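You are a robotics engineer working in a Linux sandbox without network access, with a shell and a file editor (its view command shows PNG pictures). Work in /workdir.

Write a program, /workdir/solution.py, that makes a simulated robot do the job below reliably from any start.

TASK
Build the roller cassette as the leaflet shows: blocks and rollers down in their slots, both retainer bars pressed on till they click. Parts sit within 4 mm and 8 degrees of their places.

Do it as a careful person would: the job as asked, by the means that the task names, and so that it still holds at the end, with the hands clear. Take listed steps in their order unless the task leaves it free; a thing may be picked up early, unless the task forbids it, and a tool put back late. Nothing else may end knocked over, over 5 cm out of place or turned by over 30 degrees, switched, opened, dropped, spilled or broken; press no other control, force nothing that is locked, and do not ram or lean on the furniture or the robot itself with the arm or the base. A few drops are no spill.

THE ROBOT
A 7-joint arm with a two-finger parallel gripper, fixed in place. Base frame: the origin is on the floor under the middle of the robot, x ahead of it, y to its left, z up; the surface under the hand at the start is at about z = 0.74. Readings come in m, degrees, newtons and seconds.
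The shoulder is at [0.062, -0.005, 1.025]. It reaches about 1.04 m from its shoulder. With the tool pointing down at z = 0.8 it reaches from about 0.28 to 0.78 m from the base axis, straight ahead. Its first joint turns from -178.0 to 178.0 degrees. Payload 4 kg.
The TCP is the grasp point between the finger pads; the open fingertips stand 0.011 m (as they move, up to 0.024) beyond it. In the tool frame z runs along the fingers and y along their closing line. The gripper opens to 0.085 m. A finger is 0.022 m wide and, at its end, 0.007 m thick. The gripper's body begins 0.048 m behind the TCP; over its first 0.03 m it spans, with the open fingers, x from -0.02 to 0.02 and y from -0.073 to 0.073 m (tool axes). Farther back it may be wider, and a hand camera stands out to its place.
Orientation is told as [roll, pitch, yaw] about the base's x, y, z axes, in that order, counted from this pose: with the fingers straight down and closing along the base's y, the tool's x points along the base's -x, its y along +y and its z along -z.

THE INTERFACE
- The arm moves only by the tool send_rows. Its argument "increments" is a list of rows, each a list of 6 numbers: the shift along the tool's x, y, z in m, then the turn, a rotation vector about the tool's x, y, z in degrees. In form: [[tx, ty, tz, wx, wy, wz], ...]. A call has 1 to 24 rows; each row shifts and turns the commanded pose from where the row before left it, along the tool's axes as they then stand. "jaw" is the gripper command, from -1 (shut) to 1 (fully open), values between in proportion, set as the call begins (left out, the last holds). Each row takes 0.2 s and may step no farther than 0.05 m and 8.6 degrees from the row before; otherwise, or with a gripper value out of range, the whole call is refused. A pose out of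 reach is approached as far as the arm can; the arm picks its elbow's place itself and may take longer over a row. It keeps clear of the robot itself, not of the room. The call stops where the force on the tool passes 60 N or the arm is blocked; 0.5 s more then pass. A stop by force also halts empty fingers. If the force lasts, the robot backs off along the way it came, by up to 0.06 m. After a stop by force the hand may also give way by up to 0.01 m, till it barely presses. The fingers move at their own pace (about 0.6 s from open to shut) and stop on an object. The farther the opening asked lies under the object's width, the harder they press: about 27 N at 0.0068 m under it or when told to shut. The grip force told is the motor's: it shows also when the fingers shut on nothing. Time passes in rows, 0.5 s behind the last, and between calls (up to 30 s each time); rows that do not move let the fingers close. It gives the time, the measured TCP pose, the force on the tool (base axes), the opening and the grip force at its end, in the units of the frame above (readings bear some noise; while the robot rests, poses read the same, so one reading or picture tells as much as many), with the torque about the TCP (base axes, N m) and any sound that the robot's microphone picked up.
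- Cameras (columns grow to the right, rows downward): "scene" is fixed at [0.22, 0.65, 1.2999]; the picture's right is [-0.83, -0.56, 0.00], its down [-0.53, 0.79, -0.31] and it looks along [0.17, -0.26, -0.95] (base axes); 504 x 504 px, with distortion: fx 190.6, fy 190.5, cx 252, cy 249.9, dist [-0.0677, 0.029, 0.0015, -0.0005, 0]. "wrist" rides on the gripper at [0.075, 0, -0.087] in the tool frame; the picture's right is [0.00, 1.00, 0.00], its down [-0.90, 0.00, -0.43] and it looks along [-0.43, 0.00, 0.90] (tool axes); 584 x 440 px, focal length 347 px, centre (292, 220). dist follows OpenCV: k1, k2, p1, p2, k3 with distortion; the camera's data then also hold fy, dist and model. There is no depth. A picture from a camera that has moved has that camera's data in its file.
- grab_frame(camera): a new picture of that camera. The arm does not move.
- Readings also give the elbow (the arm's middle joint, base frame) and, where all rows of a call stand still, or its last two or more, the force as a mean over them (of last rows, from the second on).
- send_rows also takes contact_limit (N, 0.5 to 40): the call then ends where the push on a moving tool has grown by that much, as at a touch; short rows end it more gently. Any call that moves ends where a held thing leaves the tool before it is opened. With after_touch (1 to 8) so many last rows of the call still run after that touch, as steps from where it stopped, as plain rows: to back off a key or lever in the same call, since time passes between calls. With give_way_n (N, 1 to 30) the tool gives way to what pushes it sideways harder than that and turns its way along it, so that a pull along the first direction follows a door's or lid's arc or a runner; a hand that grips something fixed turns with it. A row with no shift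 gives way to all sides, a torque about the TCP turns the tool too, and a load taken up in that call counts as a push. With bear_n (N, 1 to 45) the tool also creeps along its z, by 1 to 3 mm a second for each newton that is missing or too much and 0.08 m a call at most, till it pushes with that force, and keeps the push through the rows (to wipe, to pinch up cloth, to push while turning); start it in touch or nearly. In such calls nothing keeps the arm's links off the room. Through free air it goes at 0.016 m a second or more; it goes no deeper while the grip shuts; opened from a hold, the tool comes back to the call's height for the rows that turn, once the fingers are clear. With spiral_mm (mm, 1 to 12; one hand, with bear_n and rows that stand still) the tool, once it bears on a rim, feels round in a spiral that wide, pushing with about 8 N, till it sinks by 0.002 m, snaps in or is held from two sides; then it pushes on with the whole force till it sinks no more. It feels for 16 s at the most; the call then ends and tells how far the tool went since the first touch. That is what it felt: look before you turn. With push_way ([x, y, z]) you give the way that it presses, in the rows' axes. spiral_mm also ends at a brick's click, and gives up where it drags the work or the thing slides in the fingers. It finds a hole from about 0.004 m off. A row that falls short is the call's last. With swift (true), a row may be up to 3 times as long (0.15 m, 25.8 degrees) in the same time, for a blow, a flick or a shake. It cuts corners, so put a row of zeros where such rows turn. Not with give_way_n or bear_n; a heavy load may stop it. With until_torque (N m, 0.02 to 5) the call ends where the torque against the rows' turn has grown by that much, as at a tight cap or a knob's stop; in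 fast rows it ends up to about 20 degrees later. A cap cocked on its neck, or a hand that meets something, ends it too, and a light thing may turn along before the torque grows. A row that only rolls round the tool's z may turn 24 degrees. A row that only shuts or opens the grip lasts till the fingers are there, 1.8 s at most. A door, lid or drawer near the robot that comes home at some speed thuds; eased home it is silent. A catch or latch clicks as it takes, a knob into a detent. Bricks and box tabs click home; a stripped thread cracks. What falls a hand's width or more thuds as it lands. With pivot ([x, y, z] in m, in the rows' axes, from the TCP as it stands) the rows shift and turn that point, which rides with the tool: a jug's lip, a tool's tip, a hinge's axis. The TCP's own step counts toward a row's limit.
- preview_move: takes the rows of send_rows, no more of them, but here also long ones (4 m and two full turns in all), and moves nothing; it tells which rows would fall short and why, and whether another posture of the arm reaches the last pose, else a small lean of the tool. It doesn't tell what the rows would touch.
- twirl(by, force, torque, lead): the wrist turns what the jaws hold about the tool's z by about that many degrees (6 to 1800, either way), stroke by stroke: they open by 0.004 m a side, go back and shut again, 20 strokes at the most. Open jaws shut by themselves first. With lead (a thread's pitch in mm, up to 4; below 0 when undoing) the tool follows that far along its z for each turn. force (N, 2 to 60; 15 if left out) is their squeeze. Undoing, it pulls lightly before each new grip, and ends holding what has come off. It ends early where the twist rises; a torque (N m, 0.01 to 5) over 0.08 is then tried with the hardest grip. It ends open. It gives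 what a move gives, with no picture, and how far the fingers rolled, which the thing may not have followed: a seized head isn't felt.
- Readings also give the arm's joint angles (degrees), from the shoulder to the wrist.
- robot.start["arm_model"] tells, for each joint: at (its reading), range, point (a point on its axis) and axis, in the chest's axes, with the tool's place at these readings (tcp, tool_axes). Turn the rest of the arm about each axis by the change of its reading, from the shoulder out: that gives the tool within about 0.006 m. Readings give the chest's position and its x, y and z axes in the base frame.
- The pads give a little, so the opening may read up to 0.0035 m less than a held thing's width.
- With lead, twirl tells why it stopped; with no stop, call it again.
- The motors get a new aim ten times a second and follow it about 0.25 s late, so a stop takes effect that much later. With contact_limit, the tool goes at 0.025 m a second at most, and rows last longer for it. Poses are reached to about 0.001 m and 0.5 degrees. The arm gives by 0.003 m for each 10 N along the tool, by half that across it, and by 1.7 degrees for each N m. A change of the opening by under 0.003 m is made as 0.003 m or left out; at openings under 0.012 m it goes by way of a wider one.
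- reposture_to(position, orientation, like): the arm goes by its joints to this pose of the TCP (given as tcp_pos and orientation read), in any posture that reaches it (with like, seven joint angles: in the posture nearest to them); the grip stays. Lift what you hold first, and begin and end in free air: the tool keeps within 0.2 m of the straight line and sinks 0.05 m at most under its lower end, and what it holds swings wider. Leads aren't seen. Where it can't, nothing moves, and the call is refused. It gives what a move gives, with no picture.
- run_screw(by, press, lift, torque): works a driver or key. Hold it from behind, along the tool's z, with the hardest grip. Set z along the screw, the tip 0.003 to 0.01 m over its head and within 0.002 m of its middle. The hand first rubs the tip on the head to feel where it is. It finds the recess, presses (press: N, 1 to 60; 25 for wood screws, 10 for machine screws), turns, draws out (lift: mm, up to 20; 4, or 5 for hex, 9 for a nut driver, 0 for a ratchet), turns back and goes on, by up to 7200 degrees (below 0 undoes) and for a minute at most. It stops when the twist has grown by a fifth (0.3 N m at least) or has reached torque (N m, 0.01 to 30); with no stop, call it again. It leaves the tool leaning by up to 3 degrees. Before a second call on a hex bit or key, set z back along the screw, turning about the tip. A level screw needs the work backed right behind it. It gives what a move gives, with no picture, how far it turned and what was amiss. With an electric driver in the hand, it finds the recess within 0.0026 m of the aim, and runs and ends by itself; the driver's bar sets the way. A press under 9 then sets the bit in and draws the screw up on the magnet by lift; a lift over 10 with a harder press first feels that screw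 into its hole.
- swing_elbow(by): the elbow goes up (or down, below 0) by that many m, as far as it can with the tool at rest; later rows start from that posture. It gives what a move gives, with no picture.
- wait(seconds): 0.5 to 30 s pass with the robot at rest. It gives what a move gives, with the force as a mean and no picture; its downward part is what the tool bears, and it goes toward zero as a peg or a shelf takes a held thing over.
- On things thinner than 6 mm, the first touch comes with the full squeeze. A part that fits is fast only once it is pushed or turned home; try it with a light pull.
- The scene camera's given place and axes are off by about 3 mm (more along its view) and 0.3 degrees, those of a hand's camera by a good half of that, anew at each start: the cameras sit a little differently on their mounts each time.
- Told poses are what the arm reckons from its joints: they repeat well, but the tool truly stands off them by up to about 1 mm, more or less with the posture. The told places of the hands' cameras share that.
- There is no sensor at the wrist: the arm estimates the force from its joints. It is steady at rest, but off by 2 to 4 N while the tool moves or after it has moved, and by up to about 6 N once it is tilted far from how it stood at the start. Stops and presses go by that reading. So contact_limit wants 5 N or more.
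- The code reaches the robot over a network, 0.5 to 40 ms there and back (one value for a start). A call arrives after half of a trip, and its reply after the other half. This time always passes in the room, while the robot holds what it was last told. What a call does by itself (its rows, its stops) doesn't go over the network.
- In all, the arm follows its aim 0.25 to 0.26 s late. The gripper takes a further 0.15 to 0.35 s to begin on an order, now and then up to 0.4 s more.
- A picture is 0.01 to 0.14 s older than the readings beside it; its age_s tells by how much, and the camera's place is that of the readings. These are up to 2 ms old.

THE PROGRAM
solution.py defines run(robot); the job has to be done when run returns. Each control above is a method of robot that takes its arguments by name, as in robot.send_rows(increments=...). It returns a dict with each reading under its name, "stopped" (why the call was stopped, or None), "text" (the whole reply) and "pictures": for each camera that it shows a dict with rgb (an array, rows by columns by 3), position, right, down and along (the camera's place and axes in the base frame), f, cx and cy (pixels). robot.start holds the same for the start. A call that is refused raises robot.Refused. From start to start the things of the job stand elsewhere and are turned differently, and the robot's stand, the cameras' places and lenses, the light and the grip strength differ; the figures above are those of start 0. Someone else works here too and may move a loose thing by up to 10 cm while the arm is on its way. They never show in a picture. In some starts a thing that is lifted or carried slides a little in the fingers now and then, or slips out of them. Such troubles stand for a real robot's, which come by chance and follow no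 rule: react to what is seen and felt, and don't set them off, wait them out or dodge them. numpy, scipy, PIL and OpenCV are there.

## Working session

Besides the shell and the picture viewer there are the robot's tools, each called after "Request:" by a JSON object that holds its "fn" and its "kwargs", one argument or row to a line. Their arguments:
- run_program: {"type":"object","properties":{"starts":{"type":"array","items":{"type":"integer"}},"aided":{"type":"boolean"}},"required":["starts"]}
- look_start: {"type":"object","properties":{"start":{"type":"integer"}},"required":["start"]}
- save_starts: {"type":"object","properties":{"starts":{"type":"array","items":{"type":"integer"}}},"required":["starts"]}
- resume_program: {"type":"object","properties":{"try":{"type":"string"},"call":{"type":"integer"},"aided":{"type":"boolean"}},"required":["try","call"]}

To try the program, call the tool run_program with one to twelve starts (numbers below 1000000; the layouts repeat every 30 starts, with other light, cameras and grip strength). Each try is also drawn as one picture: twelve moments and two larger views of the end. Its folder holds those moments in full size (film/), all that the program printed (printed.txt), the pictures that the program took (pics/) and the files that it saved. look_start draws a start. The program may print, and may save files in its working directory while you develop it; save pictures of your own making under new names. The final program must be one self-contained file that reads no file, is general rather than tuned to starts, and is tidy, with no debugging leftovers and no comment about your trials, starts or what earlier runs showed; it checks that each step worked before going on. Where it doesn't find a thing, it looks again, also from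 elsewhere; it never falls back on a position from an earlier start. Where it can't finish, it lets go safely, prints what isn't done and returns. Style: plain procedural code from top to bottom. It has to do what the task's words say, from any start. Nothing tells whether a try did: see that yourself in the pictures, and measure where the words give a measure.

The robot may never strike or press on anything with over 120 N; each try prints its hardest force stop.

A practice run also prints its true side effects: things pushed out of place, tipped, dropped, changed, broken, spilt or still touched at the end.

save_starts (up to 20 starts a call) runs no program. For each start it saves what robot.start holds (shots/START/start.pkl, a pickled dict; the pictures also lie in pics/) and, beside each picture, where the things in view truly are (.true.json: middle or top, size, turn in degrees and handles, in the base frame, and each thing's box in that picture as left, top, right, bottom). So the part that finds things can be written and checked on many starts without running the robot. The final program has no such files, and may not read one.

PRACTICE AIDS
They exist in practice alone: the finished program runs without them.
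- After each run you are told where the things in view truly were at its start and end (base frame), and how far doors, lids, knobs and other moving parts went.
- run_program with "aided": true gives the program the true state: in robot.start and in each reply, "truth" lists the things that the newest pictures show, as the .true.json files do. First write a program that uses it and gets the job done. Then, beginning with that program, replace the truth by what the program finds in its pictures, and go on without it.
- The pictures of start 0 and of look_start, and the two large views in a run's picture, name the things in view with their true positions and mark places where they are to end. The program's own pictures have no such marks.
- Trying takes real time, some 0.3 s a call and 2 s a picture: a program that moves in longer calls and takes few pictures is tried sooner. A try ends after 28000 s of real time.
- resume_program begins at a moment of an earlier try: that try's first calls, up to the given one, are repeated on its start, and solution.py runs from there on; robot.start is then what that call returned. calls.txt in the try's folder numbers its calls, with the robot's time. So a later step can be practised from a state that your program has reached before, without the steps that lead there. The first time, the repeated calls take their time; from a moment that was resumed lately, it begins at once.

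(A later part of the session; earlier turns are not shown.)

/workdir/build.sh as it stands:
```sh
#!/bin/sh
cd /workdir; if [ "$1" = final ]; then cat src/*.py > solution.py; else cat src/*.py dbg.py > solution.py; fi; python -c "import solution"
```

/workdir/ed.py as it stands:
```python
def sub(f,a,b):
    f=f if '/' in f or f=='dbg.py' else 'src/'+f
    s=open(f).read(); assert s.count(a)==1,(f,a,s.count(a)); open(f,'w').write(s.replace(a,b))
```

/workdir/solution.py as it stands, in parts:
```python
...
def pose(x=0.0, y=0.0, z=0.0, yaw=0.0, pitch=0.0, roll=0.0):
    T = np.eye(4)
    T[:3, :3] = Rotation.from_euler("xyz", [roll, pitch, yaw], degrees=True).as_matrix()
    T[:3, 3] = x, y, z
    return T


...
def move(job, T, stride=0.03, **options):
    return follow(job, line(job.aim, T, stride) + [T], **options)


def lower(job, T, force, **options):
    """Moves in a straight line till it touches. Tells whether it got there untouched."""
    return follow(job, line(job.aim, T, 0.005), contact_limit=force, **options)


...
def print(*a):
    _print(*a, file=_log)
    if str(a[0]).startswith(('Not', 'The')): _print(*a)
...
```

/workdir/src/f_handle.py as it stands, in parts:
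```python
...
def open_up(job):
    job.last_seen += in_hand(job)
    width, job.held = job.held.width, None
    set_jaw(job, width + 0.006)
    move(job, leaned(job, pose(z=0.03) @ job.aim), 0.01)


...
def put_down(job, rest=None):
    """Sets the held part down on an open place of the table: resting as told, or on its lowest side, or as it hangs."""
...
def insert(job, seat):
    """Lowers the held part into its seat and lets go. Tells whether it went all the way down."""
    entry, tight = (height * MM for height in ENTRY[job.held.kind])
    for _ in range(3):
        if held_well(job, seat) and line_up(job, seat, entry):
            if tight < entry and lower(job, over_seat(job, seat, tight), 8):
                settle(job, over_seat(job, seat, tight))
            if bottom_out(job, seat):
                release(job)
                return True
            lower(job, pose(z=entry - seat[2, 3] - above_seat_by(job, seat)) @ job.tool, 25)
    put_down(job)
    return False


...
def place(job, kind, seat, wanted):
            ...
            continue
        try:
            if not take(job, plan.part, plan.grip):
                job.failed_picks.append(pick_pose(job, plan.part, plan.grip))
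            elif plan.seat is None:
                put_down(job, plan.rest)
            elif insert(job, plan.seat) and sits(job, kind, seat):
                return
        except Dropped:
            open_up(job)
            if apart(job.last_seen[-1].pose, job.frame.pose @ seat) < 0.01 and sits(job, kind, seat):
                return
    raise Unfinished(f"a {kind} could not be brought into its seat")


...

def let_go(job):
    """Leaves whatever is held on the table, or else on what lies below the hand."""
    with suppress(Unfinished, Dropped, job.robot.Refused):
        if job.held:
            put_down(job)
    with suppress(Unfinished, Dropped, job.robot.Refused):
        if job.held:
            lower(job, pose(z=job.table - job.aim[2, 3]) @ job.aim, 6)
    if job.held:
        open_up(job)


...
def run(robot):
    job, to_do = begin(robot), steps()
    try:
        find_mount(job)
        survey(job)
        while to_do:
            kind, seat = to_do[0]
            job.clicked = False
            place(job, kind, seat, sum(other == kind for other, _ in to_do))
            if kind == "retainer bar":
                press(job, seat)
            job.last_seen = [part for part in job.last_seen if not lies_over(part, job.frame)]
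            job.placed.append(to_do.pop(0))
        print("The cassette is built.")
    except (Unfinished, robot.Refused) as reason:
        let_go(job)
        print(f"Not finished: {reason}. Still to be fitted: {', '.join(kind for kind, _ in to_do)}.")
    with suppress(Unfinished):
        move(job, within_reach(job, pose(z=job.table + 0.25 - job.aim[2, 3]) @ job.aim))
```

```bash
cd /workdir; cat > e1.py <<'E'
from ed import sub
sub('f_handle.py','''        except Dropped:
            open_up(job)
''','''        except Dropped:
            print(f"The {kind} slipped out of the fingers.")
            open_up(job)
''')
sub('f_handle.py','''    put_down(job)
    return False
''','''    print(f"The {job.held.kind} can't be fitted as it is held, and is set down for a new grip.")
    put_down(job)
    return False
''')
sub('f_handle.py','''    with suppress(Unfinished, Dropped, job.robot.Refused):
        if job.held:
            put_down(job)
    with suppress(Unfinished, Dropped, job.robot.Refused):
        if job.held:
            lower(job, pose(z=job.table - job.aim[2, 3]) @ job.aim, 6)
    if job.held:
        open_up(job)
''','''    for way_out in (put_down, touch_down, open_up):
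        with suppress(Unfinished, Dropped, job.robot.Refused):
            if job.held:
                way_out(job)
''')
sub('f_handle.py','''def let_go(job):''','''def touch_down(job):
    lower(job, pose(z=job.table - job.aim[2, 3]) @ job.aim, 6)


def let_go(job):''')
sub('f_handle.py','''    with suppress(Unfinished):
        move(job, within''','''    with suppress(Unfinished, robot.Refused):
        move(job, within''')
E
python e1.py; ./build.sh final; rm -f log.txt; rm -rf runs/031_* runs/028_* runs/029_*; tail -75 solution.py
```

```text
                forget(job, part)
            continue
        try:
            if not take(job, plan.part, plan.grip):
                job.failed_picks.append(pick_pose(job, plan.part, plan.grip))
            elif plan.seat is None:
                put_down(job, plan.rest)
            elif insert(job, plan.seat) and sits(job, kind, seat):
                return
        except Dropped:
            print(f"The {kind} slipped out of the fingers.")
            open_up(job)
            if apart(job.last_seen[-1].pose, job.frame.pose @ seat) < 0.01 and sits(job, kind, seat):
                return
    raise Unfinished(f"a {kind} could not be brought into its seat")


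def press(job, seat):
    """Presses a bar home with the shut fingertips on its rib, till it clicks."""
    for along in (0, -0.012, 0.012):
        rib = job.frame.pose @ seat @ pose(0, along, MODELS["retainer bar"].high[2])
        top = min((rib @ pose(z=fingertip(0), yaw=half_turn) @ DOWN for half_turn in (0, 180)),
                  key=lambda T: abs(twist(job, T) - twist(job, job.tool)))
        above = leaned(job, pose(z=0.012) @ top)
        if travel(job, above, jaw=-1) and settle(job, above):
            lower(job, leaned(job, top), 6)
            while job.reading["contact_force"][2] < (22 if job.clicked else 40) and job.aim[2, 3] > top[2, 3] - 0.028:
                move(job, pose(z=-0.002) @ job.aim)
            move(job, leaned(job, pose(z=0.03) @ top))
            if job.clicked:
                return
    raise Unfinished("a retainer bar did not click")


def touch_down(job):
    lower(job, pose(z=job.table - job.aim[2, 3]) @ job.aim, 6)


def let_go(job):
    """Leaves whatever is held on the table, or else on what lies below the hand."""
    for way_out in (put_down, touch_down, open_up):
        with suppress(Unfinished, Dropped, job.robot.Refused):
            if job.held:
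                way_out(job)


def steps():
    """The parts and their seats in the frame, in the leaflet's order."""
    return ([("low block", pose(x, y, 0.0142)) for x, y in SLOTS]
            + [("metal roller", pose(0, y, 0.024)) for y in (-0.021, 0.021)]
            + [("tall block", pose(x, y, 0.0292)) for x, y in SLOTS]
            + [("rubber roller", pose(0, y, 0.0486)) for y in (-0.021, 0.021)]
            + [("adhesive roll", pose(0, 0, 0.075))]
            + [("retainer bar", pose(x, 0, 0.086)) for x in (-0.085, 0.085)])


def run(robot):
    job, to_do = begin(robot), steps()
    try:
        find_mount(job)
        survey(job)
        while to_do:
            kind, seat = to_do[0]
            job.clicked = False
            place(job, kind, seat, sum(other == kind for other, _ in to_do))
            if kind == "retainer bar":
                press(job, seat)
            job.last_seen = [part for part in job.last_seen if not lies_over(part, job.frame)]
            job.placed.append(to_do.pop(0))
        print("The cassette is built.")
    except (Unfinished, robot.Refused) as reason:
        let_go(job)
        print(f"Not finished: {reason}. Still to be fitted: {', '.join(kind for kind, _ in to_do)}.")
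    with suppress(Unfinished, robot.Refused):
        move(job, within_reach(job, pose(z=job.table + 0.25 - job.aim[2, 3]) @ job.aim))
```

Request:
{"fn": "run_program", "kwargs": {
  "starts": [74,75,76,77,78,79,80,81,82,83,84,85]
}}

```text
start 74: the program ran to its end; ended at 792 s after 530 calls; force stops 0; side effects: none; picture: runs/033_start74/film.png
truly, at the start (base frame, m): cassette frame middle [0.506, 0.293, 0.787], turned 131.0 degrees; low bearing block middle [0.422, 0.052, 0.747], turned -27.0 degrees; low bearing block middle [0.717, 0.158, 0.747], turned -1.0 degrees; low bearing block middle [0.755, 0.193, 0.747], turned -84.0 degrees; low bearing block middle [0.686, -0.054, 0.747], turned -119.0 degrees; tall bearing block middle [0.375, 0.169, 0.753], turned -18.0 degrees; tall bearing block middle [0.647, 0.337, 0.753], turned 45.0 degrees; tall bearing block middle [0.515, 0.078, 0.753], turned -122.0 degrees; tall bearing block middle [0.451, 0.132, 0.753], turned -68.0 degrees; metal roller middle [0.104, 0.423, 0.77], turned -66.0 degrees; rubber roller middle [0.149, 0.444, 0.77], turned -66.0 degrees; metal roller middle [0.195, 0.464, 0.77], turned -66.0 degrees; rubber roller middle [0.24, 0.485, 0.77], turned -66.0 degrees; adhesive roll middle [0.295, 0.51, 0.77], turned -66.0 degrees; retainer bar middle [0.337, 0.306, 0.749], turned 48.0 degrees; retainer bar middle [0.648, 0.182, 0.749], turned -78.0 degrees
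truly, at the end (base frame, m): cassette frame middle [0.506, 0.293, 0.787], turned 131.0 degrees; low bearing block middle [0.467, 0.371, 0.761], turned -49.0 degrees; low bearing block middle [0.435, 0.344, 0.761], turned -49.0 degrees; tall bearing block middle [0.467, 0.371, 0.782], turned -49.0 degrees; tall bearing block middle [0.435, 0.344, 0.782], turned -49.0 degrees; metal roller middle [0.49, 0.279, 0.764], turned 130.0 degrees; rubber roller middle [0.49, 0.278, 0.789], turned 131.0 degrees; metal roller middle [0.523, 0.306, 0.764], turned -50.0 degrees; rubber roller middle [0.523, 0.306, 0.789], turned -49.0 degrees; adhesive roll middle [0.506, 0.293, 0.815], turned -49.0 degrees; retainer bar middle [0.562, 0.228, 0.835], turned -49.0 degrees; retainer bar middle [0.451, 0.357, 0.835], turned -49.0 degrees; leaflet middle [0.663, 0.524, 0.873], turned -47.0 degrees; roller cradle middle [0.204, 0.468, 0.756], turned -66.0 degrees
The cassette is built.

start 75: the program ran to its end; ended at 940 s after 586 calls; force stops 0; side effects: none; picture: runs/033_start75/film.png
truly, at the start (base frame, m): cassette frame middle [0.473, 0.391, 0.787], turned 134.0 degrees; low bearing block middle [0.213, 0.328, 0.747], turned -65.0 degrees; low bearing block middle [0.542, 0.26, 0.747], turned 25.0 degrees; low bearing block middle [0.324, 0.332, 0.747], turned 109.0 degrees; low bearing block middle [0.39, 0.193, 0.747], turned 33.0 degrees; tall bearing block middle [0.461, 0.205, 0.753], turned -160.0 degrees; tall bearing block middle [0.595, 0.291, 0.753], turned -122.0 degrees; tall bearing block middle [0.636, 0.381, 0.753], turned -71.0 degrees; tall bearing block middle [0.361, 0.288, 0.753], turned -134.0 degrees; metal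 roller middle [0.169, 0.494, 0.77], turned -31.0 degrees; rubber roller middle [0.194, 0.537, 0.77], turned -31.0 degrees; metal roller middle [0.22, 0.58, 0.77], turned -31.0 degrees; rubber roller middle [0.246, 0.622, 0.77], turned -31.0 degrees; adhesive roll middle [0.277, 0.674, 0.77], turned -31.0 degrees; retainer bar middle [0.778, 0.258, 0.749], turned 47.0 degrees; retainer bar middle [0.718, 0.158, 0.749], turned -85.0 degrees
truly, at the end (base frame, m): cassette frame middle [0.473, 0.391, 0.787], turned 134.0 degrees; low bearing block middle [0.398, 0.437, 0.761], turned -46.0 degrees; low bearing block middle [0.428, 0.467, 0.761], turned -45.0 degrees; tall bearing block middle [0.398, 0.437, 0.782], turned 134.0 degrees; tall bearing block middle [0.517, 0.316, 0.782], turned -46.0 degrees; tall bearing block middle [0.429, 0.467, 0.782], turned -46.0 degrees; tall bearing block middle [0.548, 0.346, 0.782], turned 134.0 degrees; metal roller middle [0.458, 0.377, 0.764], turned -46.0 degrees; rubber roller middle [0.489, 0.406, 0.789], turned -46.0 degrees; metal roller middle [0.489, 0.406, 0.764], turned -46.0 degrees; rubber roller middle [0.457, 0.377, 0.789], turned -46.0 degrees; adhesive roll middle [0.473, 0.391, 0.815], turned -46.0 degrees; retainer bar middle [0.413, 0.452, 0.835], turned 135.0 degrees; retainer bar middle [0.532, 0.331, 0.835], turned -46.0 degrees; leaflet middle [0.657, 0.601, 0.873], turned -37.0 degrees; roller cradle middle [0.225, 0.588, 0.756], turned -31.0 degrees
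The cassette is built.

start 76: the program ran to its end; ended at 749 s after 512 calls; force stops 0; side effects: none; picture: runs/033_start76/film.png
truly, at the start (base frame, m): cassette frame middle [0.312, 0.35, 0.787], turned -7.0 degrees; low bearing block middle [0.63, 0.17, 0.747], turned 57.0 degrees; low bearing block middle [0.739, 0.243, 0.747], turned -141.0 degrees; low bearing block middle [0.538, 0.361, 0.747], turned -28.0 degrees; low bearing block middle [0.456, 0.279, 0.747], turned 134.0 degrees; tall bearing block middle [0.583, 0.297, 0.753], turned 69.0 degrees; tall bearing block middle [0.393, 0.163, 0.753], turned -161.0 degrees; tall bearing block middle [0.428, 0.131, 0.753], turned -111.0 degrees; tall bearing block middle [0.542, 0.09, 0.753], turned 31.0 degrees; metal roller middle [0.095, 0.529, 0.77], turned -37.0 degrees; rubber roller middle [0.125, 0.569, 0.77], turned -37.0 degrees; metal roller middle [0.155, 0.609, 0.77], turned -37.0 degrees; rubber roller middle [0.185, 0.648, 0.77], turned -37.0 degrees; adhesive roll middle [0.221, 0.696, 0.77], turned -37.0 degrees; retainer bar middle [0.502, 0.216, 0.749], turned 162.0 degrees; retainer bar middle [0.461, 0.458, 0.749], turned -180.0 degrees
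truly, at the end (base frame, m): cassette frame middle [0.312, 0.35, 0.787], turned -7.0 degrees; low bearing block middle [0.23, 0.382, 0.761], turned 173.0 degrees; low bearing block middle [0.225, 0.339, 0.761], turned 173.0 degrees; tall bearing block middle [0.23, 0.382, 0.782], turned 173.0 degrees; tall bearing block middle [0.225, 0.339, 0.782], turned -7.0 degrees; metal roller middle [0.314, 0.371, 0.764], turned 173.0 degrees; rubber roller middle [0.315, 0.371, 0.789], turned 173.0 degrees; metal roller middle [0.309, 0.329, 0.764], turned 173.0 degrees; rubber roller middle [0.309, 0.329, 0.789], turned 173.0 degrees; adhesive roll middle [0.312, 0.35, 0.815], turned 173.0 degrees; retainer bar middle [0.227, 0.36, 0.835], turned 173.0 degrees; retainer bar middle [0.396, 0.34, 0.835], turned 173.0 degrees; roller cradle middle [0.161, 0.616, 0.756], turned -37.0 degrees; leaflet middle [0.557, 0.621, 0.873], turned -38.0 degrees
The cassette is built.

start 77: the program ran to its end; ended at 837 s after 516 calls; force stops 0; side effects: none; picture: runs/033_start77/film.png
truly, at the start (base frame, m): cassette frame middle [0.33, 0.431, 0.787], turned -143.0 degrees; low bearing block middle [0.475, 0.225, 0.747], turned -134.0 degrees; low bearing block middle [0.794, 0.086, 0.747], turned 154.0 degrees; low bearing block middle [0.572, 0.143, 0.747], turned 93.0 degrees; low bearing block middle [0.588, 0.302, 0.747], turned 164.0 degrees; tall bearing block middle [0.516, 0.373, 0.753], turned 121.0 degrees; tall bearing block middle [0.532, 0.464, 0.753], turned 129.0 degrees; tall bearing block middle [0.412, 0.323, 0.753], turned -166.0 degrees; tall bearing block middle [0.593, 0.379, 0.753], turned -53.0 degrees; metal roller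 middle [0.141, 0.532, 0.77], turned -40.0 degrees; rubber roller middle [0.173, 0.571, 0.77], turned -40.0 degrees; metal roller middle [0.205, 0.609, 0.77], turned -40.0 degrees; rubber roller middle [0.237, 0.647, 0.77], turned -40.0 degrees; adhesive roll middle [0.276, 0.693, 0.77], turned -40.0 degrees; retainer bar middle [0.674, 0.205, 0.749], turned 173.0 degrees; retainer bar middle [0.632, 0.052, 0.749], turned -41.0 degrees
truly, at the end (base frame, m): cassette frame middle [0.33, 0.431, 0.787], turned -142.0 degrees; low bearing block middle [0.385, 0.499, 0.761], turned -142.0 degrees; low bearing block middle [0.411, 0.466, 0.761], turned -143.0 degrees; tall bearing block middle [0.411, 0.466, 0.782], turned -143.0 degrees; tall bearing block middle [0.385, 0.499, 0.782], turned 38.0 degrees; metal roller middle [0.343, 0.414, 0.764], turned -142.0 degrees; rubber roller middle [0.344, 0.413, 0.789], turned -142.0 degrees; metal roller middle [0.317, 0.448, 0.764], turned -142.0 degrees; rubber roller middle [0.316, 0.448, 0.789], turned -143.0 degrees; adhesive roll middle [0.33, 0.431, 0.815], turned -143.0 degrees; retainer bar middle [0.263, 0.379, 0.835], turned -142.0 degrees; retainer bar middle [0.398, 0.482, 0.835], turned 37.0 degrees; leaflet middle [0.672, 0.527, 0.873], turned -41.0 degrees; roller cradle middle [0.212, 0.617, 0.756], turned -40.0 degrees
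The cassette is built.

start 78: the program ran to its end; ended at 749 s after 527 calls; force stops 0; side effects: none; picture: runs/033_start78/film.png
truly, at the start (base frame, m): cassette frame middle [0.542, 0.107, 0.787], turned 48.0 degrees; low bearing block middle [0.396, -0.083, 0.747], turned 160.0 degrees; low bearing block middle [0.59, -0.073, 0.747], turned -115.0 degrees; low bearing block middle [0.356, -0.289, 0.747], turned -56.0 degrees; low bearing block middle [0.554, -0.234, 0.747], turned -42.0 degrees; tall bearing block middle [0.537, -0.17, 0.753], turned -31.0 degrees; tall bearing block middle [0.502, -0.26, 0.753], turned -119.0 degrees; tall bearing block middle [0.414, -0.177, 0.753], turned -112.0 degrees; tall bearing block middle [0.377, -0.367, 0.753], turned -28.0 degrees; metal roller middle [0.405, 0.437, 0.77], turned -112.0 degrees; rubber roller middle [0.451, 0.419, 0.77], turned -112.0 degrees; metal roller middle [0.498, 0.4, 0.77], turned -112.0 degrees; rubber roller middle [0.544, 0.382, 0.77], turned -112.0 degrees; adhesive roll middle [0.6, 0.36, 0.77], turned -112.0 degrees; retainer bar middle [0.484, -0.09, 0.749], turned 59.0 degrees; retainer bar middle [0.525, -0.338, 0.749], turned -112.0 degrees
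truly, at the end (base frame, m): cassette frame middle [0.542, 0.107, 0.787], turned 48.0 degrees; low bearing block middle [0.584, 0.185, 0.761], turned -132.0 degrees; low bearing block middle [0.615, 0.156, 0.761], turned 48.0 degrees; tall bearing block middle [0.616, 0.156, 0.782], turned -132.0 degrees; tall bearing block middle [0.584, 0.185, 0.782], turned 48.0 degrees; metal roller middle [0.527, 0.122, 0.764], turned -132.0 degrees; rubber roller middle [0.526, 0.122, 0.789], turned -132.0 degrees; metal roller middle [0.558, 0.093, 0.764], turned -132.0 degrees; rubber roller middle [0.558, 0.092, 0.789], turned -132.0 degrees; adhesive roll middle [0.543, 0.108, 0.815], turned -132.0 degrees; retainer bar middle [0.485, 0.044, 0.835], turned 48.0 degrees; retainer bar middle [0.6, 0.17, 0.835], turned -132.0 degrees; leaflet middle [0.83, 0.188, 0.873], turned -102.0 degrees; roller cradle middle [0.507, 0.397, 0.756], turned -112.0 degrees
The cassette is built.

start 79: the program ran to its end; ended at 873 s after 565 calls; force stops 0; side effects: none; picture: runs/033_start79/film.png
truly, at the start (base frame, m): cassette frame middle [0.495, 0.438, 0.787], turned 138.0 degrees; low bearing block middle [0.564, 0.233, 0.747], turned 116.0 degrees; low bearing block middle [0.515, 0.09, 0.747], turned 52.0 degrees; low bearing block middle [0.567, 0.106, 0.747], turned -69.0 degrees; low bearing block middle [0.46, 0.203, 0.747], turned 156.0 degrees; tall bearing block middle [0.657, 0.417, 0.753], turned 130.0 degrees; tall bearing block middle [0.361, 0.349, 0.753], turned 13.0 degrees; tall bearing block middle [0.403, 0.269, 0.753], turned -95.0 degrees; tall bearing block middle [0.55, 0.29, 0.753], turned -134.0 degrees; metal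 roller middle [0.184, 0.517, 0.77], turned -50.0 degrees; rubber roller middle [0.222, 0.549, 0.77], turned -50.0 degrees; metal roller middle [0.26, 0.581, 0.77], turned -50.0 degrees; rubber roller middle [0.298, 0.614, 0.77], turned -50.0 degrees; adhesive roll middle [0.344, 0.652, 0.77], turned -50.0 degrees; retainer bar middle [0.826, 0.08, 0.749], turned 92.0 degrees; retainer bar middle [0.622, 0.327, 0.749], turned 162.0 degrees
truly, at the end (base frame, m): cassette frame middle [0.495, 0.438, 0.787], turned 138.0 degrees; low bearing block middle [0.418, 0.479, 0.761], turned 138.0 degrees; low bearing block middle [0.446, 0.51, 0.761], turned -42.0 degrees; tall bearing block middle [0.446, 0.511, 0.782], turned 138.0 degrees; tall bearing block middle [0.418, 0.479, 0.782], turned -42.0 degrees; metal roller middle [0.481, 0.422, 0.764], turned -42.0 degrees; rubber roller middle [0.481, 0.422, 0.789], turned -42.0 degrees; metal roller middle [0.509, 0.453, 0.764], turned -42.0 degrees; rubber roller middle [0.511, 0.454, 0.789], turned -42.0 degrees; adhesive roll middle [0.496, 0.438, 0.815], turned -42.0 degrees; retainer bar middle [0.432, 0.495, 0.835], turned 138.0 degrees; retainer bar middle [0.559, 0.381, 0.835], turned 138.0 degrees; leaflet middle [0.636, 0.648, 0.873], turned -43.0 degrees; roller cradle middle [0.268, 0.587, 0.756], turned -50.0 degrees
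The cassette is built.

start 80: the program ran to its end; ended at 808 s after 532 calls; force stops 0; side effects: none; picture: runs/033_start80/film.png
truly, at the start (base frame, m): cassette frame middle [0.374, 0.37, 0.787], turned -40.0 degrees; low bearing block middle [0.415, 0.19, 0.747], turned 135.0 degrees; low bearing block middle [0.447, 0.153, 0.747], turned 109.0 degrees; low bearing block middle [0.527, 0.214, 0.747], turned 10.0 degrees; low bearing block middle [0.652, 0.031, 0.747], turned -41.0 degrees; tall bearing block middle [0.623, 0.115, 0.753], turned 55.0 degrees; tall bearing block middle [0.689, 0.069, 0.753], turned 118.0 degrees; tall bearing block middle [0.473, 0.244, 0.753], turned -99.0 degrees; tall bearing block middle [0.567, 0.011, 0.753], turned -60.0 degrees; metal roller middle [0.104, 0.468, 0.77], turned -48.0 degrees; rubber roller middle [0.141, 0.502, 0.77], turned -48.0 degrees; metal roller middle [0.178, 0.536, 0.77], turned -48.0 degrees; rubber roller middle [0.215, 0.569, 0.77], turned -48.0 degrees; adhesive roll middle [0.259, 0.61, 0.77], turned -48.0 degrees; retainer bar middle [0.549, 0.064, 0.749], turned 132.0 degrees; retainer bar middle [0.591, 0.334, 0.749], turned 54.0 degrees
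truly, at the end (base frame, m): cassette frame middle [0.374, 0.37, 0.787], turned -40.0 degrees; low bearing block middle [0.322, 0.441, 0.761], turned 140.0 degrees; low bearing block middle [0.295, 0.408, 0.761], turned -40.0 degrees; tall bearing block middle [0.295, 0.408, 0.782], turned 140.0 degrees; tall bearing block middle [0.322, 0.441, 0.782], turned -40.0 degrees; metal roller middle [0.361, 0.354, 0.764], turned -40.0 degrees; rubber roller middle [0.361, 0.353, 0.789], turned -40.0 degrees; metal roller middle [0.388, 0.386, 0.764], turned -40.0 degrees; rubber roller middle [0.388, 0.387, 0.789], turned -40.0 degrees; adhesive roll middle [0.374, 0.37, 0.815], turned -40.0 degrees; retainer bar middle [0.309, 0.425, 0.835], turned 140.0 degrees; retainer bar middle [0.439, 0.316, 0.835], turned 140.0 degrees; roller cradle middle [0.185, 0.542, 0.756], turned -48.0 degrees; leaflet middle [0.516, 0.619, 0.873], turned -44.0 degrees
The cassette is built.

start 81: the program ran to its end; ended at 757 s after 515 calls; force stops 0; side effects: none; picture: runs/033_start81/film.png
truly, at the start (base frame, m): cassette frame middle [0.459, 0.378, 0.787], turned -58.0 degrees; low bearing block middle [0.688, 0.058, 0.747], turned -118.0 degrees; low bearing block middle [0.597, 0.179, 0.747], turned -131.0 degrees; low bearing block middle [0.41, 0.25, 0.747], turned 168.0 degrees; low bearing block middle [0.696, 0.146, 0.747], turned -126.0 degrees; tall bearing block middle [0.555, 0.238, 0.753], turned -86.0 degrees; tall bearing block middle [0.651, 0.097, 0.753], turned -58.0 degrees; tall bearing block middle [0.485, 0.116, 0.753], turned 137.0 degrees; tall bearing block middle [0.56, 0.036, 0.753], turned -165.0 degrees; metal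 roller middle [0.117, 0.52, 0.77], turned -68.0 degrees; rubber roller middle [0.164, 0.539, 0.77], turned -68.0 degrees; metal roller middle [0.21, 0.558, 0.77], turned -68.0 degrees; rubber roller middle [0.257, 0.576, 0.77], turned -68.0 degrees; adhesive roll middle [0.312, 0.598, 0.77], turned -68.0 degrees; retainer bar middle [0.308, 0.318, 0.749], turned 151.0 degrees; retainer bar middle [0.555, 0.153, 0.749], turned 47.0 degrees
truly, at the end (base frame, m): cassette frame middle [0.459, 0.378, 0.787], turned -58.0 degrees; low bearing block middle [0.396, 0.439, 0.761], turned -58.0 degrees; low bearing block middle [0.432, 0.462, 0.761], turned -58.0 degrees; tall bearing block middle [0.433, 0.461, 0.782], turned -58.0 degrees; tall bearing block middle [0.396, 0.439, 0.782], turned 122.0 degrees; metal roller middle [0.441, 0.366, 0.764], turned -58.0 degrees; rubber roller middle [0.441, 0.366, 0.789], turned -58.0 degrees; metal roller middle [0.477, 0.389, 0.764], turned -58.0 degrees; rubber roller middle [0.478, 0.389, 0.789], turned -58.0 degrees; adhesive roll middle [0.459, 0.378, 0.815], turned -58.0 degrees; retainer bar middle [0.414, 0.45, 0.835], turned 122.0 degrees; roller cradle middle [0.219, 0.561, 0.756], turned -68.0 degrees; leaflet middle [0.712, 0.543, 0.873], turned -43.0 degrees
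The cassette is built.

start 82: the program ran to its end; ended at 980 s after 612 calls; force stops 0; side effects: none; picture: runs/033_start82/film.png
truly, at the start (base frame, m): cassette frame middle [0.432, 0.382, 0.787], turned -45.0 degrees; low bearing block middle [0.528, 0.23, 0.747], turned -132.0 degrees; low bearing block middle [0.589, 0.014, 0.747], turned -109.0 degrees; low bearing block middle [0.632, 0.277, 0.747], turned 101.0 degrees; low bearing block middle [0.568, 0.211, 0.747], turned 123.0 degrees; tall bearing block middle [0.575, 0.369, 0.753], turned -136.0 degrees; tall bearing block middle [0.658, 0.156, 0.753], turned 29.0 degrees; tall bearing block middle [0.667, 0.238, 0.753], turned -65.0 degrees; tall bearing block middle [0.75, 0.035, 0.753], turned 15.0 degrees; metal roller middle [0.157, 0.449, 0.77], turned -27.0 degrees; rubber roller middle [0.179, 0.493, 0.77], turned -27.0 degrees; metal roller middle [0.202, 0.538, 0.77], turned -27.0 degrees; rubber roller middle [0.224, 0.583, 0.77], turned -27.0 degrees; adhesive roll middle [0.251, 0.636, 0.77], turned -27.0 degrees; retainer bar middle [0.597, 0.085, 0.749], turned 31.0 degrees; retainer bar middle [0.746, 0.239, 0.749], turned -142.0 degrees
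truly, at the end (base frame, m): cassette frame middle [0.432, 0.382, 0.787], turned -45.0 degrees; low bearing block middle [0.356, 0.427, 0.761], turned -44.0 degrees; low bearing block middle [0.385, 0.457, 0.761], turned 136.0 degrees; tall bearing block middle [0.356, 0.427, 0.782], turned 135.0 degrees; tall bearing block middle [0.386, 0.457, 0.782], turned -45.0 degrees; metal roller middle [0.417, 0.367, 0.764], turned -45.0 degrees; rubber roller middle [0.447, 0.398, 0.789], turned -45.0 degrees; metal roller middle [0.446, 0.397, 0.764], turned -45.0 degrees; rubber roller middle [0.416, 0.367, 0.789], turned -45.0 degrees; adhesive roll middle [0.432, 0.382, 0.815], turned -45.0 degrees; retainer bar middle [0.492, 0.323, 0.835], turned 136.0 degrees; retainer bar middle [0.371, 0.442, 0.835], turned -44.0 degrees; roller cradle middle [0.206, 0.546, 0.756], turned -27.0 degrees; leaflet middle [0.689, 0.555, 0.873], turned -51.0 degrees
The low block slipped out of the fingers.
The tall block slipped out of the fingers.
The cassette is built.

start 83: the program ran to its end; ended at 796 s after 543 calls; force stops 0; side effects: none; picture: runs/033_start83/film.png
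truly, at the start (base frame, m): cassette frame middle [0.41, 0.407, 0.787], turned 123.0 degrees; low bearing block middle [0.335, 0.222, 0.747], turned -158.0 degrees; low bearing block middle [0.494, 0.187, 0.747], turned 126.0 degrees; low bearing block middle [0.401, 0.191, 0.747], turned -99.0 degrees; low bearing block middle [0.594, 0.096, 0.747], turned -32.0 degrees; tall bearing block middle [0.751, 0.129, 0.753], turned -69.0 degrees; tall bearing block middle [0.543, 0.113, 0.753], turned 168.0 degrees; tall bearing block middle [0.446, 0.14, 0.753], turned 126.0 degrees; tall bearing block middle [0.643, 0.242, 0.753], turned -95.0 degrees; metal roller middle [0.104, 0.479, 0.77], turned -49.0 degrees; rubber roller middle [0.141, 0.512, 0.77], turned -49.0 degrees; metal roller middle [0.179, 0.545, 0.77], turned -49.0 degrees; rubber roller middle [0.217, 0.577, 0.77], turned -49.0 degrees; adhesive roll middle [0.262, 0.617, 0.77], turned -49.0 degrees; retainer bar middle [0.555, 0.249, 0.749], turned 150.0 degrees; retainer bar middle [0.741, 0.203, 0.749], turned 136.0 degrees
truly, at the end (base frame, m): cassette frame middle [0.41, 0.407, 0.787], turned 123.0 degrees; low bearing block middle [0.382, 0.489, 0.761], turned 123.0 degrees; low bearing block middle [0.346, 0.466, 0.761], turned -57.0 degrees; tall bearing block middle [0.346, 0.466, 0.782], turned -57.0 degrees; tall bearing block middle [0.381, 0.49, 0.782], turned 123.0 degrees; tall bearing block middle [0.475, 0.348, 0.782], turned 123.0 degrees; tall bearing block middle [0.439, 0.324, 0.782], turned -57.0 degrees; metal roller middle [0.392, 0.395, 0.764], turned -57.0 degrees; rubber roller middle [0.393, 0.394, 0.789], turned -57.0 degrees; metal roller middle [0.428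, 0.418, 0.764], turned -57.0 degrees; rubber roller middle [0.429, 0.419, 0.789], turned -57.0 degrees; adhesive roll middle [0.41, 0.407, 0.815], turned -57.0 degrees; retainer bar middle [0.457, 0.336, 0.835], turned 123.0 degrees; retainer bar middle [0.364, 0.478, 0.835], turned 123.0 degrees; leaflet middle [0.614, 0.542, 0.873], turned -54.0 degrees; roller cradle middle [0.186, 0.551, 0.756], turned -49.0 degrees
The cassette is built.

start 84: the program ran to its end; ended at 798 s after 540 calls; force stops 0; side effects: none; picture: runs/033_start84/film.png
truly, at the start (base frame, m): cassette frame middle [0.443, 0.349, 0.787], turned -39.0 degrees; low bearing block middle [0.602, 0.081, 0.747], turned 104.0 degrees; low bearing block middle [0.57, 0.382, 0.747], turned -39.0 degrees; low bearing block middle [0.323, 0.243, 0.747], turned -80.0 degrees; low bearing block middle [0.788, 0.036, 0.747], turned -7.0 degrees; tall bearing block middle [0.397, 0.252, 0.753], turned 84.0 degrees; tall bearing block middle [0.559, 0.431, 0.753], turned -45.0 degrees; tall bearing block middle [0.402, 0.151, 0.753], turned -95.0 degrees; tall bearing block middle [0.709, 0.039, 0.753], turned 88.0 degrees; metal roller middle [0.167, 0.512, 0.77], turned -59.0 degrees; rubber roller middle [0.21, 0.537, 0.77], turned -59.0 degrees; metal roller middle [0.253, 0.562, 0.77], turned -59.0 degrees; rubber roller middle [0.296, 0.588, 0.77], turned -59.0 degrees; adhesive roll middle [0.348, 0.618, 0.77], turned -59.0 degrees; retainer bar middle [0.703, 0.245, 0.749], turned 149.0 degrees; retainer bar middle [0.557, 0.164, 0.749], turned 31.0 degrees
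truly, at the end (base frame, m): cassette frame middle [0.444, 0.349, 0.787], turned -39.0 degrees; low bearing block middle [0.391, 0.419, 0.761], turned 141.0 degrees; low bearing block middle [0.365, 0.387, 0.761], turned -39.0 degrees; tall bearing block middle [0.523, 0.312, 0.782], turned 141.0 degrees; tall bearing block middle [0.391, 0.42, 0.782], turned -39.0 degrees; tall bearing block middle [0.364, 0.386, 0.782], turned 141.0 degrees; metal roller middle [0.43, 0.333, 0.764], turned 141.0 degrees; rubber roller middle [0.429, 0.333, 0.789], turned -39.0 degrees; metal roller middle [0.457, 0.366, 0.764], turned -39.0 degrees; rubber roller middle [0.457, 0.367, 0.789], turned -39.0 degrees; adhesive roll middle [0.443, 0.35, 0.815], turned -39.0 degrees; retainer bar middle [0.377, 0.403, 0.835], turned 141.0 degrees; retainer bar middle [0.51, 0.296, 0.835], turned 141.0 degrees; roller cradle middle [0.261, 0.567, 0.756], turned -59.0 degrees; leaflet middle [0.635, 0.619, 0.873], turned -48.0 degrees
The cassette is built.

start 85: the program ran to its end; ended at 835 s after 554 calls; force stops 0; side effects: none; picture: runs/033_start85/film.png
truly, at the start (base frame, m): cassette frame middle [0.45, 0.448, 0.787], turned 138.0 degrees; low bearing block middle [0.615, 0.224, 0.747], turned 178.0 degrees; low bearing block middle [0.697, 0.209, 0.747], turned -170.0 degrees; low bearing block middle [0.56, 0.287, 0.747], turned -144.0 degrees; low bearing block middle [0.481, 0.202, 0.747], turned -31.0 degrees; tall bearing block middle [0.256, 0.461, 0.753], turned -161.0 degrees; tall bearing block middle [0.432, 0.259, 0.753], turned 180.0 degrees; tall bearing block middle [0.357, 0.345, 0.753], turned -155.0 degrees; tall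 bearing block middle [0.61, 0.142, 0.753], turned 170.0 degrees; metal roller middle [0.139, 0.547, 0.77], turned -34.0 degrees; rubber roller middle [0.167, 0.589, 0.77], turned -34.0 degrees; metal roller middle [0.195, 0.63, 0.77], turned -34.0 degrees; rubber roller middle [0.223, 0.671, 0.77], turned -34.0 degrees; adhesive roll middle [0.256, 0.721, 0.77], turned -34.0 degrees; retainer bar middle [0.777, 0.327, 0.749], turned 41.0 degrees; retainer bar middle [0.421, 0.175, 0.749], turned -125.0 degrees
truly, at the end (base frame, m): cassette frame middle [0.45, 0.448, 0.787], turned 138.0 degrees; low bearing block middle [0.402, 0.521, 0.761], turned 138.0 degrees; low bearing block middle [0.373, 0.49, 0.761], turned 138.0 degrees; tall bearing block middle [0.402, 0.521, 0.782], turned 138.0 degrees; tall bearing block middle [0.498, 0.375, 0.782], turned 138.0 degrees; tall bearing block middle [0.373, 0.49, 0.782], turned 138.0 degrees; metal roller middle [0.436, 0.432, 0.764], turned -42.0 degrees; rubber roller middle [0.465, 0.464, 0.789], turned -42.0 degrees; metal roller middle [0.465, 0.464, 0.764], turned -42.0 degrees; rubber roller middle [0.435, 0.432, 0.789], turned -42.0 degrees; adhesive roll middle [0.449, 0.449, 0.815], turned -42.0 degrees; retainer bar middle [0.387, 0.506, 0.835], turned 138.0 degrees; retainer bar middle [0.513, 0.391, 0.835], turned -42.0 degrees; leaflet middle [0.583, 0.686, 0.873], turned -48.0 degrees; roller cradle middle [0.2, 0.638, 0.756], turned -34.0 degrees
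The cassette is built.
```

View /workdir/runs/033_start81/film.png

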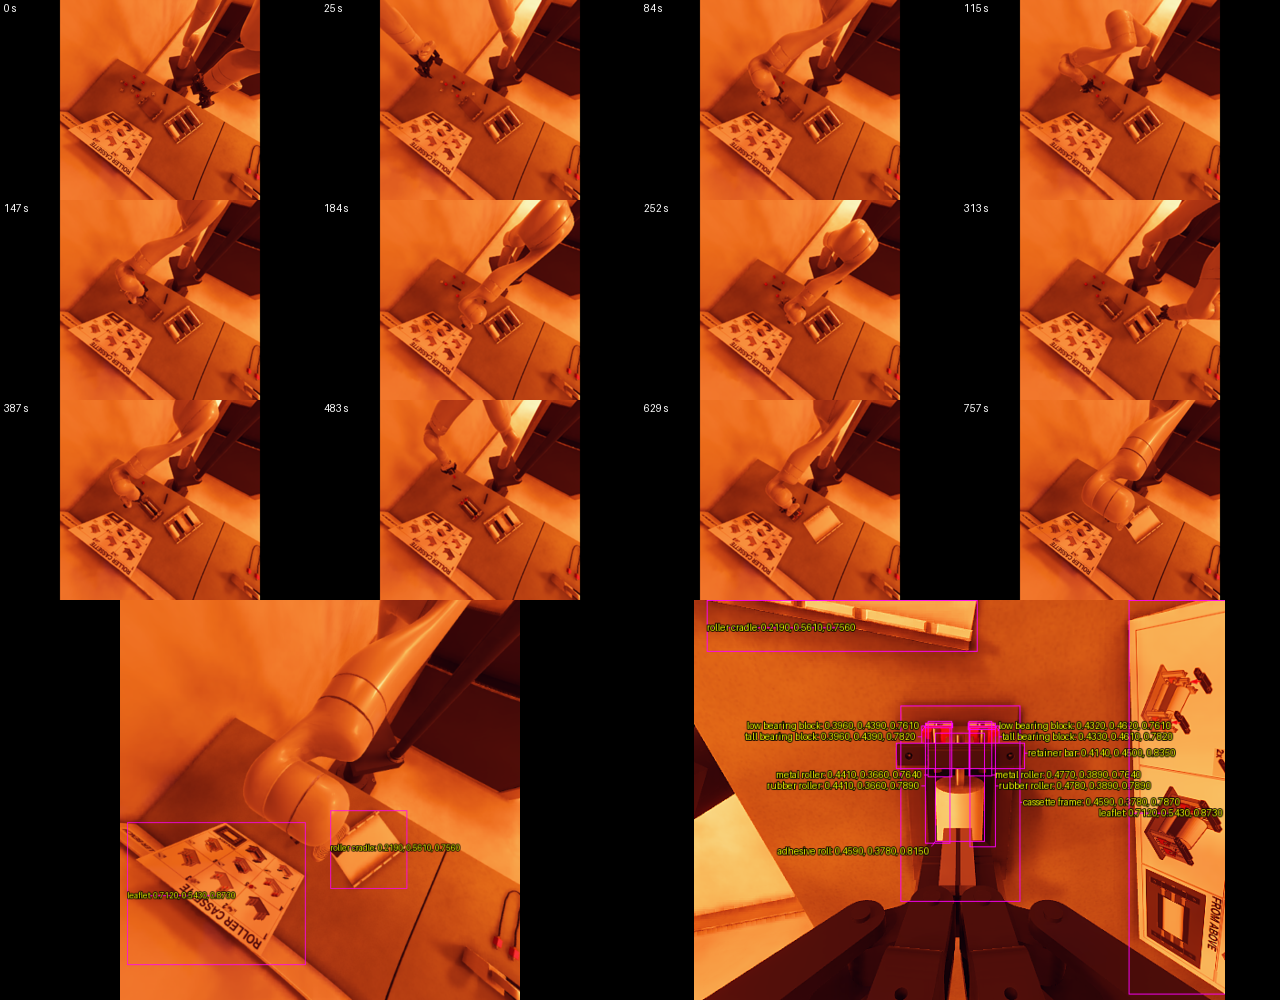

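View /workdir/runs/033_start82/film.png

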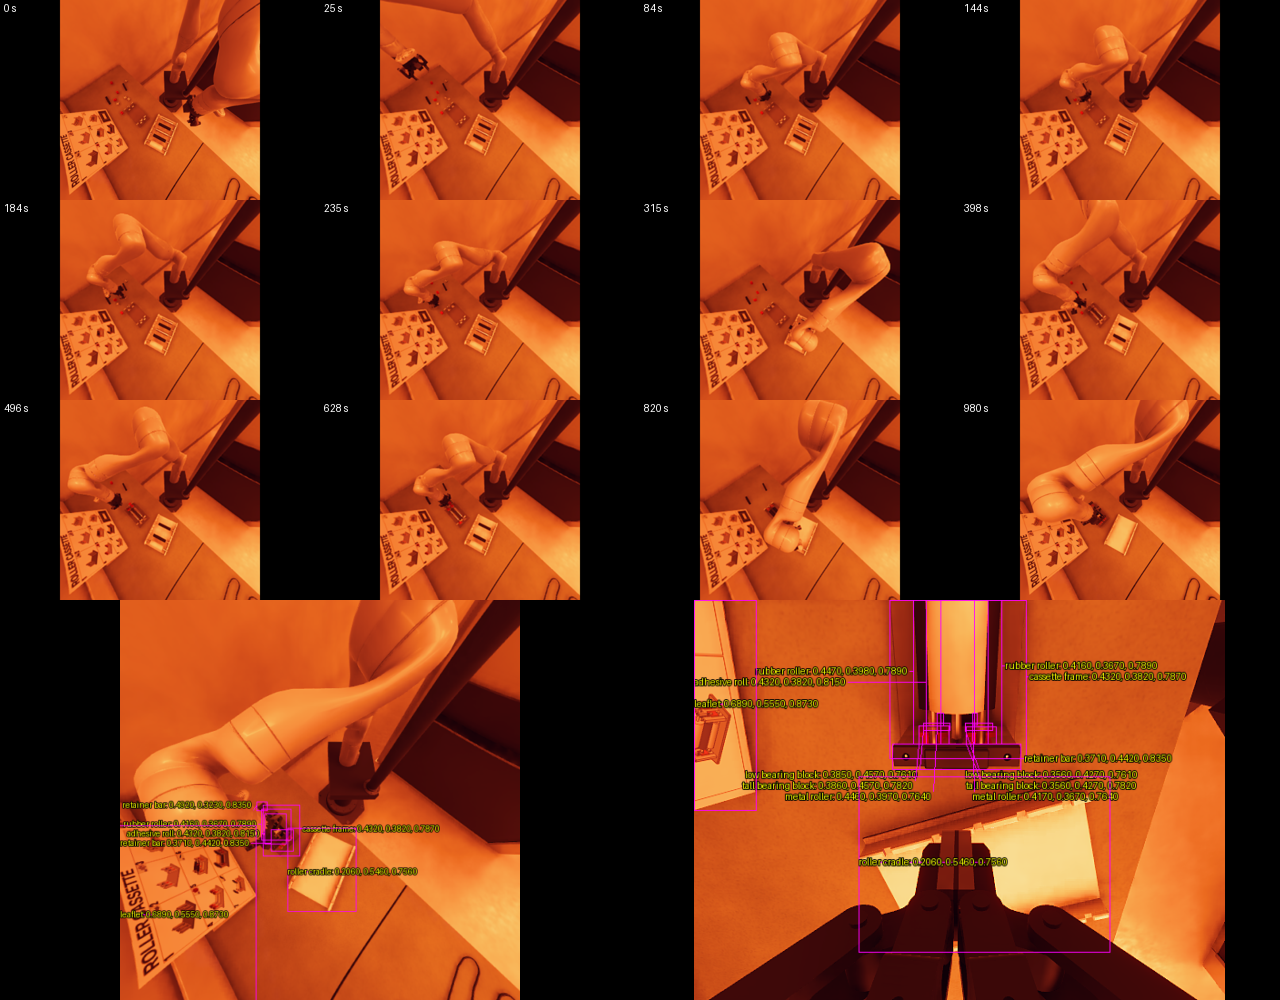

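```bash
cd /workdir; ls runs/033_start81/film; ls runs/033_start81/pics | tail -6; tail -5 runs/033_start81/calls.txt
```

```text
00_0s.png
01_25s.png
02_84s.png
03_115s.png
04_147s.png
05_184s.png
06_252s.png
07_313s.png
08_387s.png
09_483s.png
10_629s.png
11_757s.png
531_wrist.json
531_wrist.png
534_wrist.json
534_wrist.png
545_wrist.json
545_wrist.png
511 752.4 s send_rows
512 753.3 s send_rows
513 754.2 s send_rows
514 755.3 s send_rows
515 756.8 s send_rows
```

```bash
cd /workdir; python - <<'E'
import glob, cv2, numpy as np
fs=sorted(glob.glob('runs/033_start81/pics/*_wrist.png'))[-8:]
print(fs)
ims=[cv2.resize(cv2.imread(f),None,fx=.7,fy=.7,interpolation=cv2.INTER_AREA) for f in fs]
ims=[np.clip((i/255.)**.6*255,0,255).astype(np.uint8) for i in ims]
cv2.imwrite('tmp/m.png',np.vstack([np.hstack(ims[:4]),np.hstack(ims[4:])]))
E
```

```text
['runs/033_start81/pics/470_wrist.png', 'runs/033_start81/pics/483_wrist.png', 'runs/033_start81/pics/488_wrist.png', 'runs/033_start81/pics/498_wrist.png', 'runs/033_start81/pics/519_wrist.png', 'runs/033_start81/pics/531_wrist.png', 'runs/033_start81/pics/534_wrist.png', 'runs/033_start81/pics/545_wrist.png']
```

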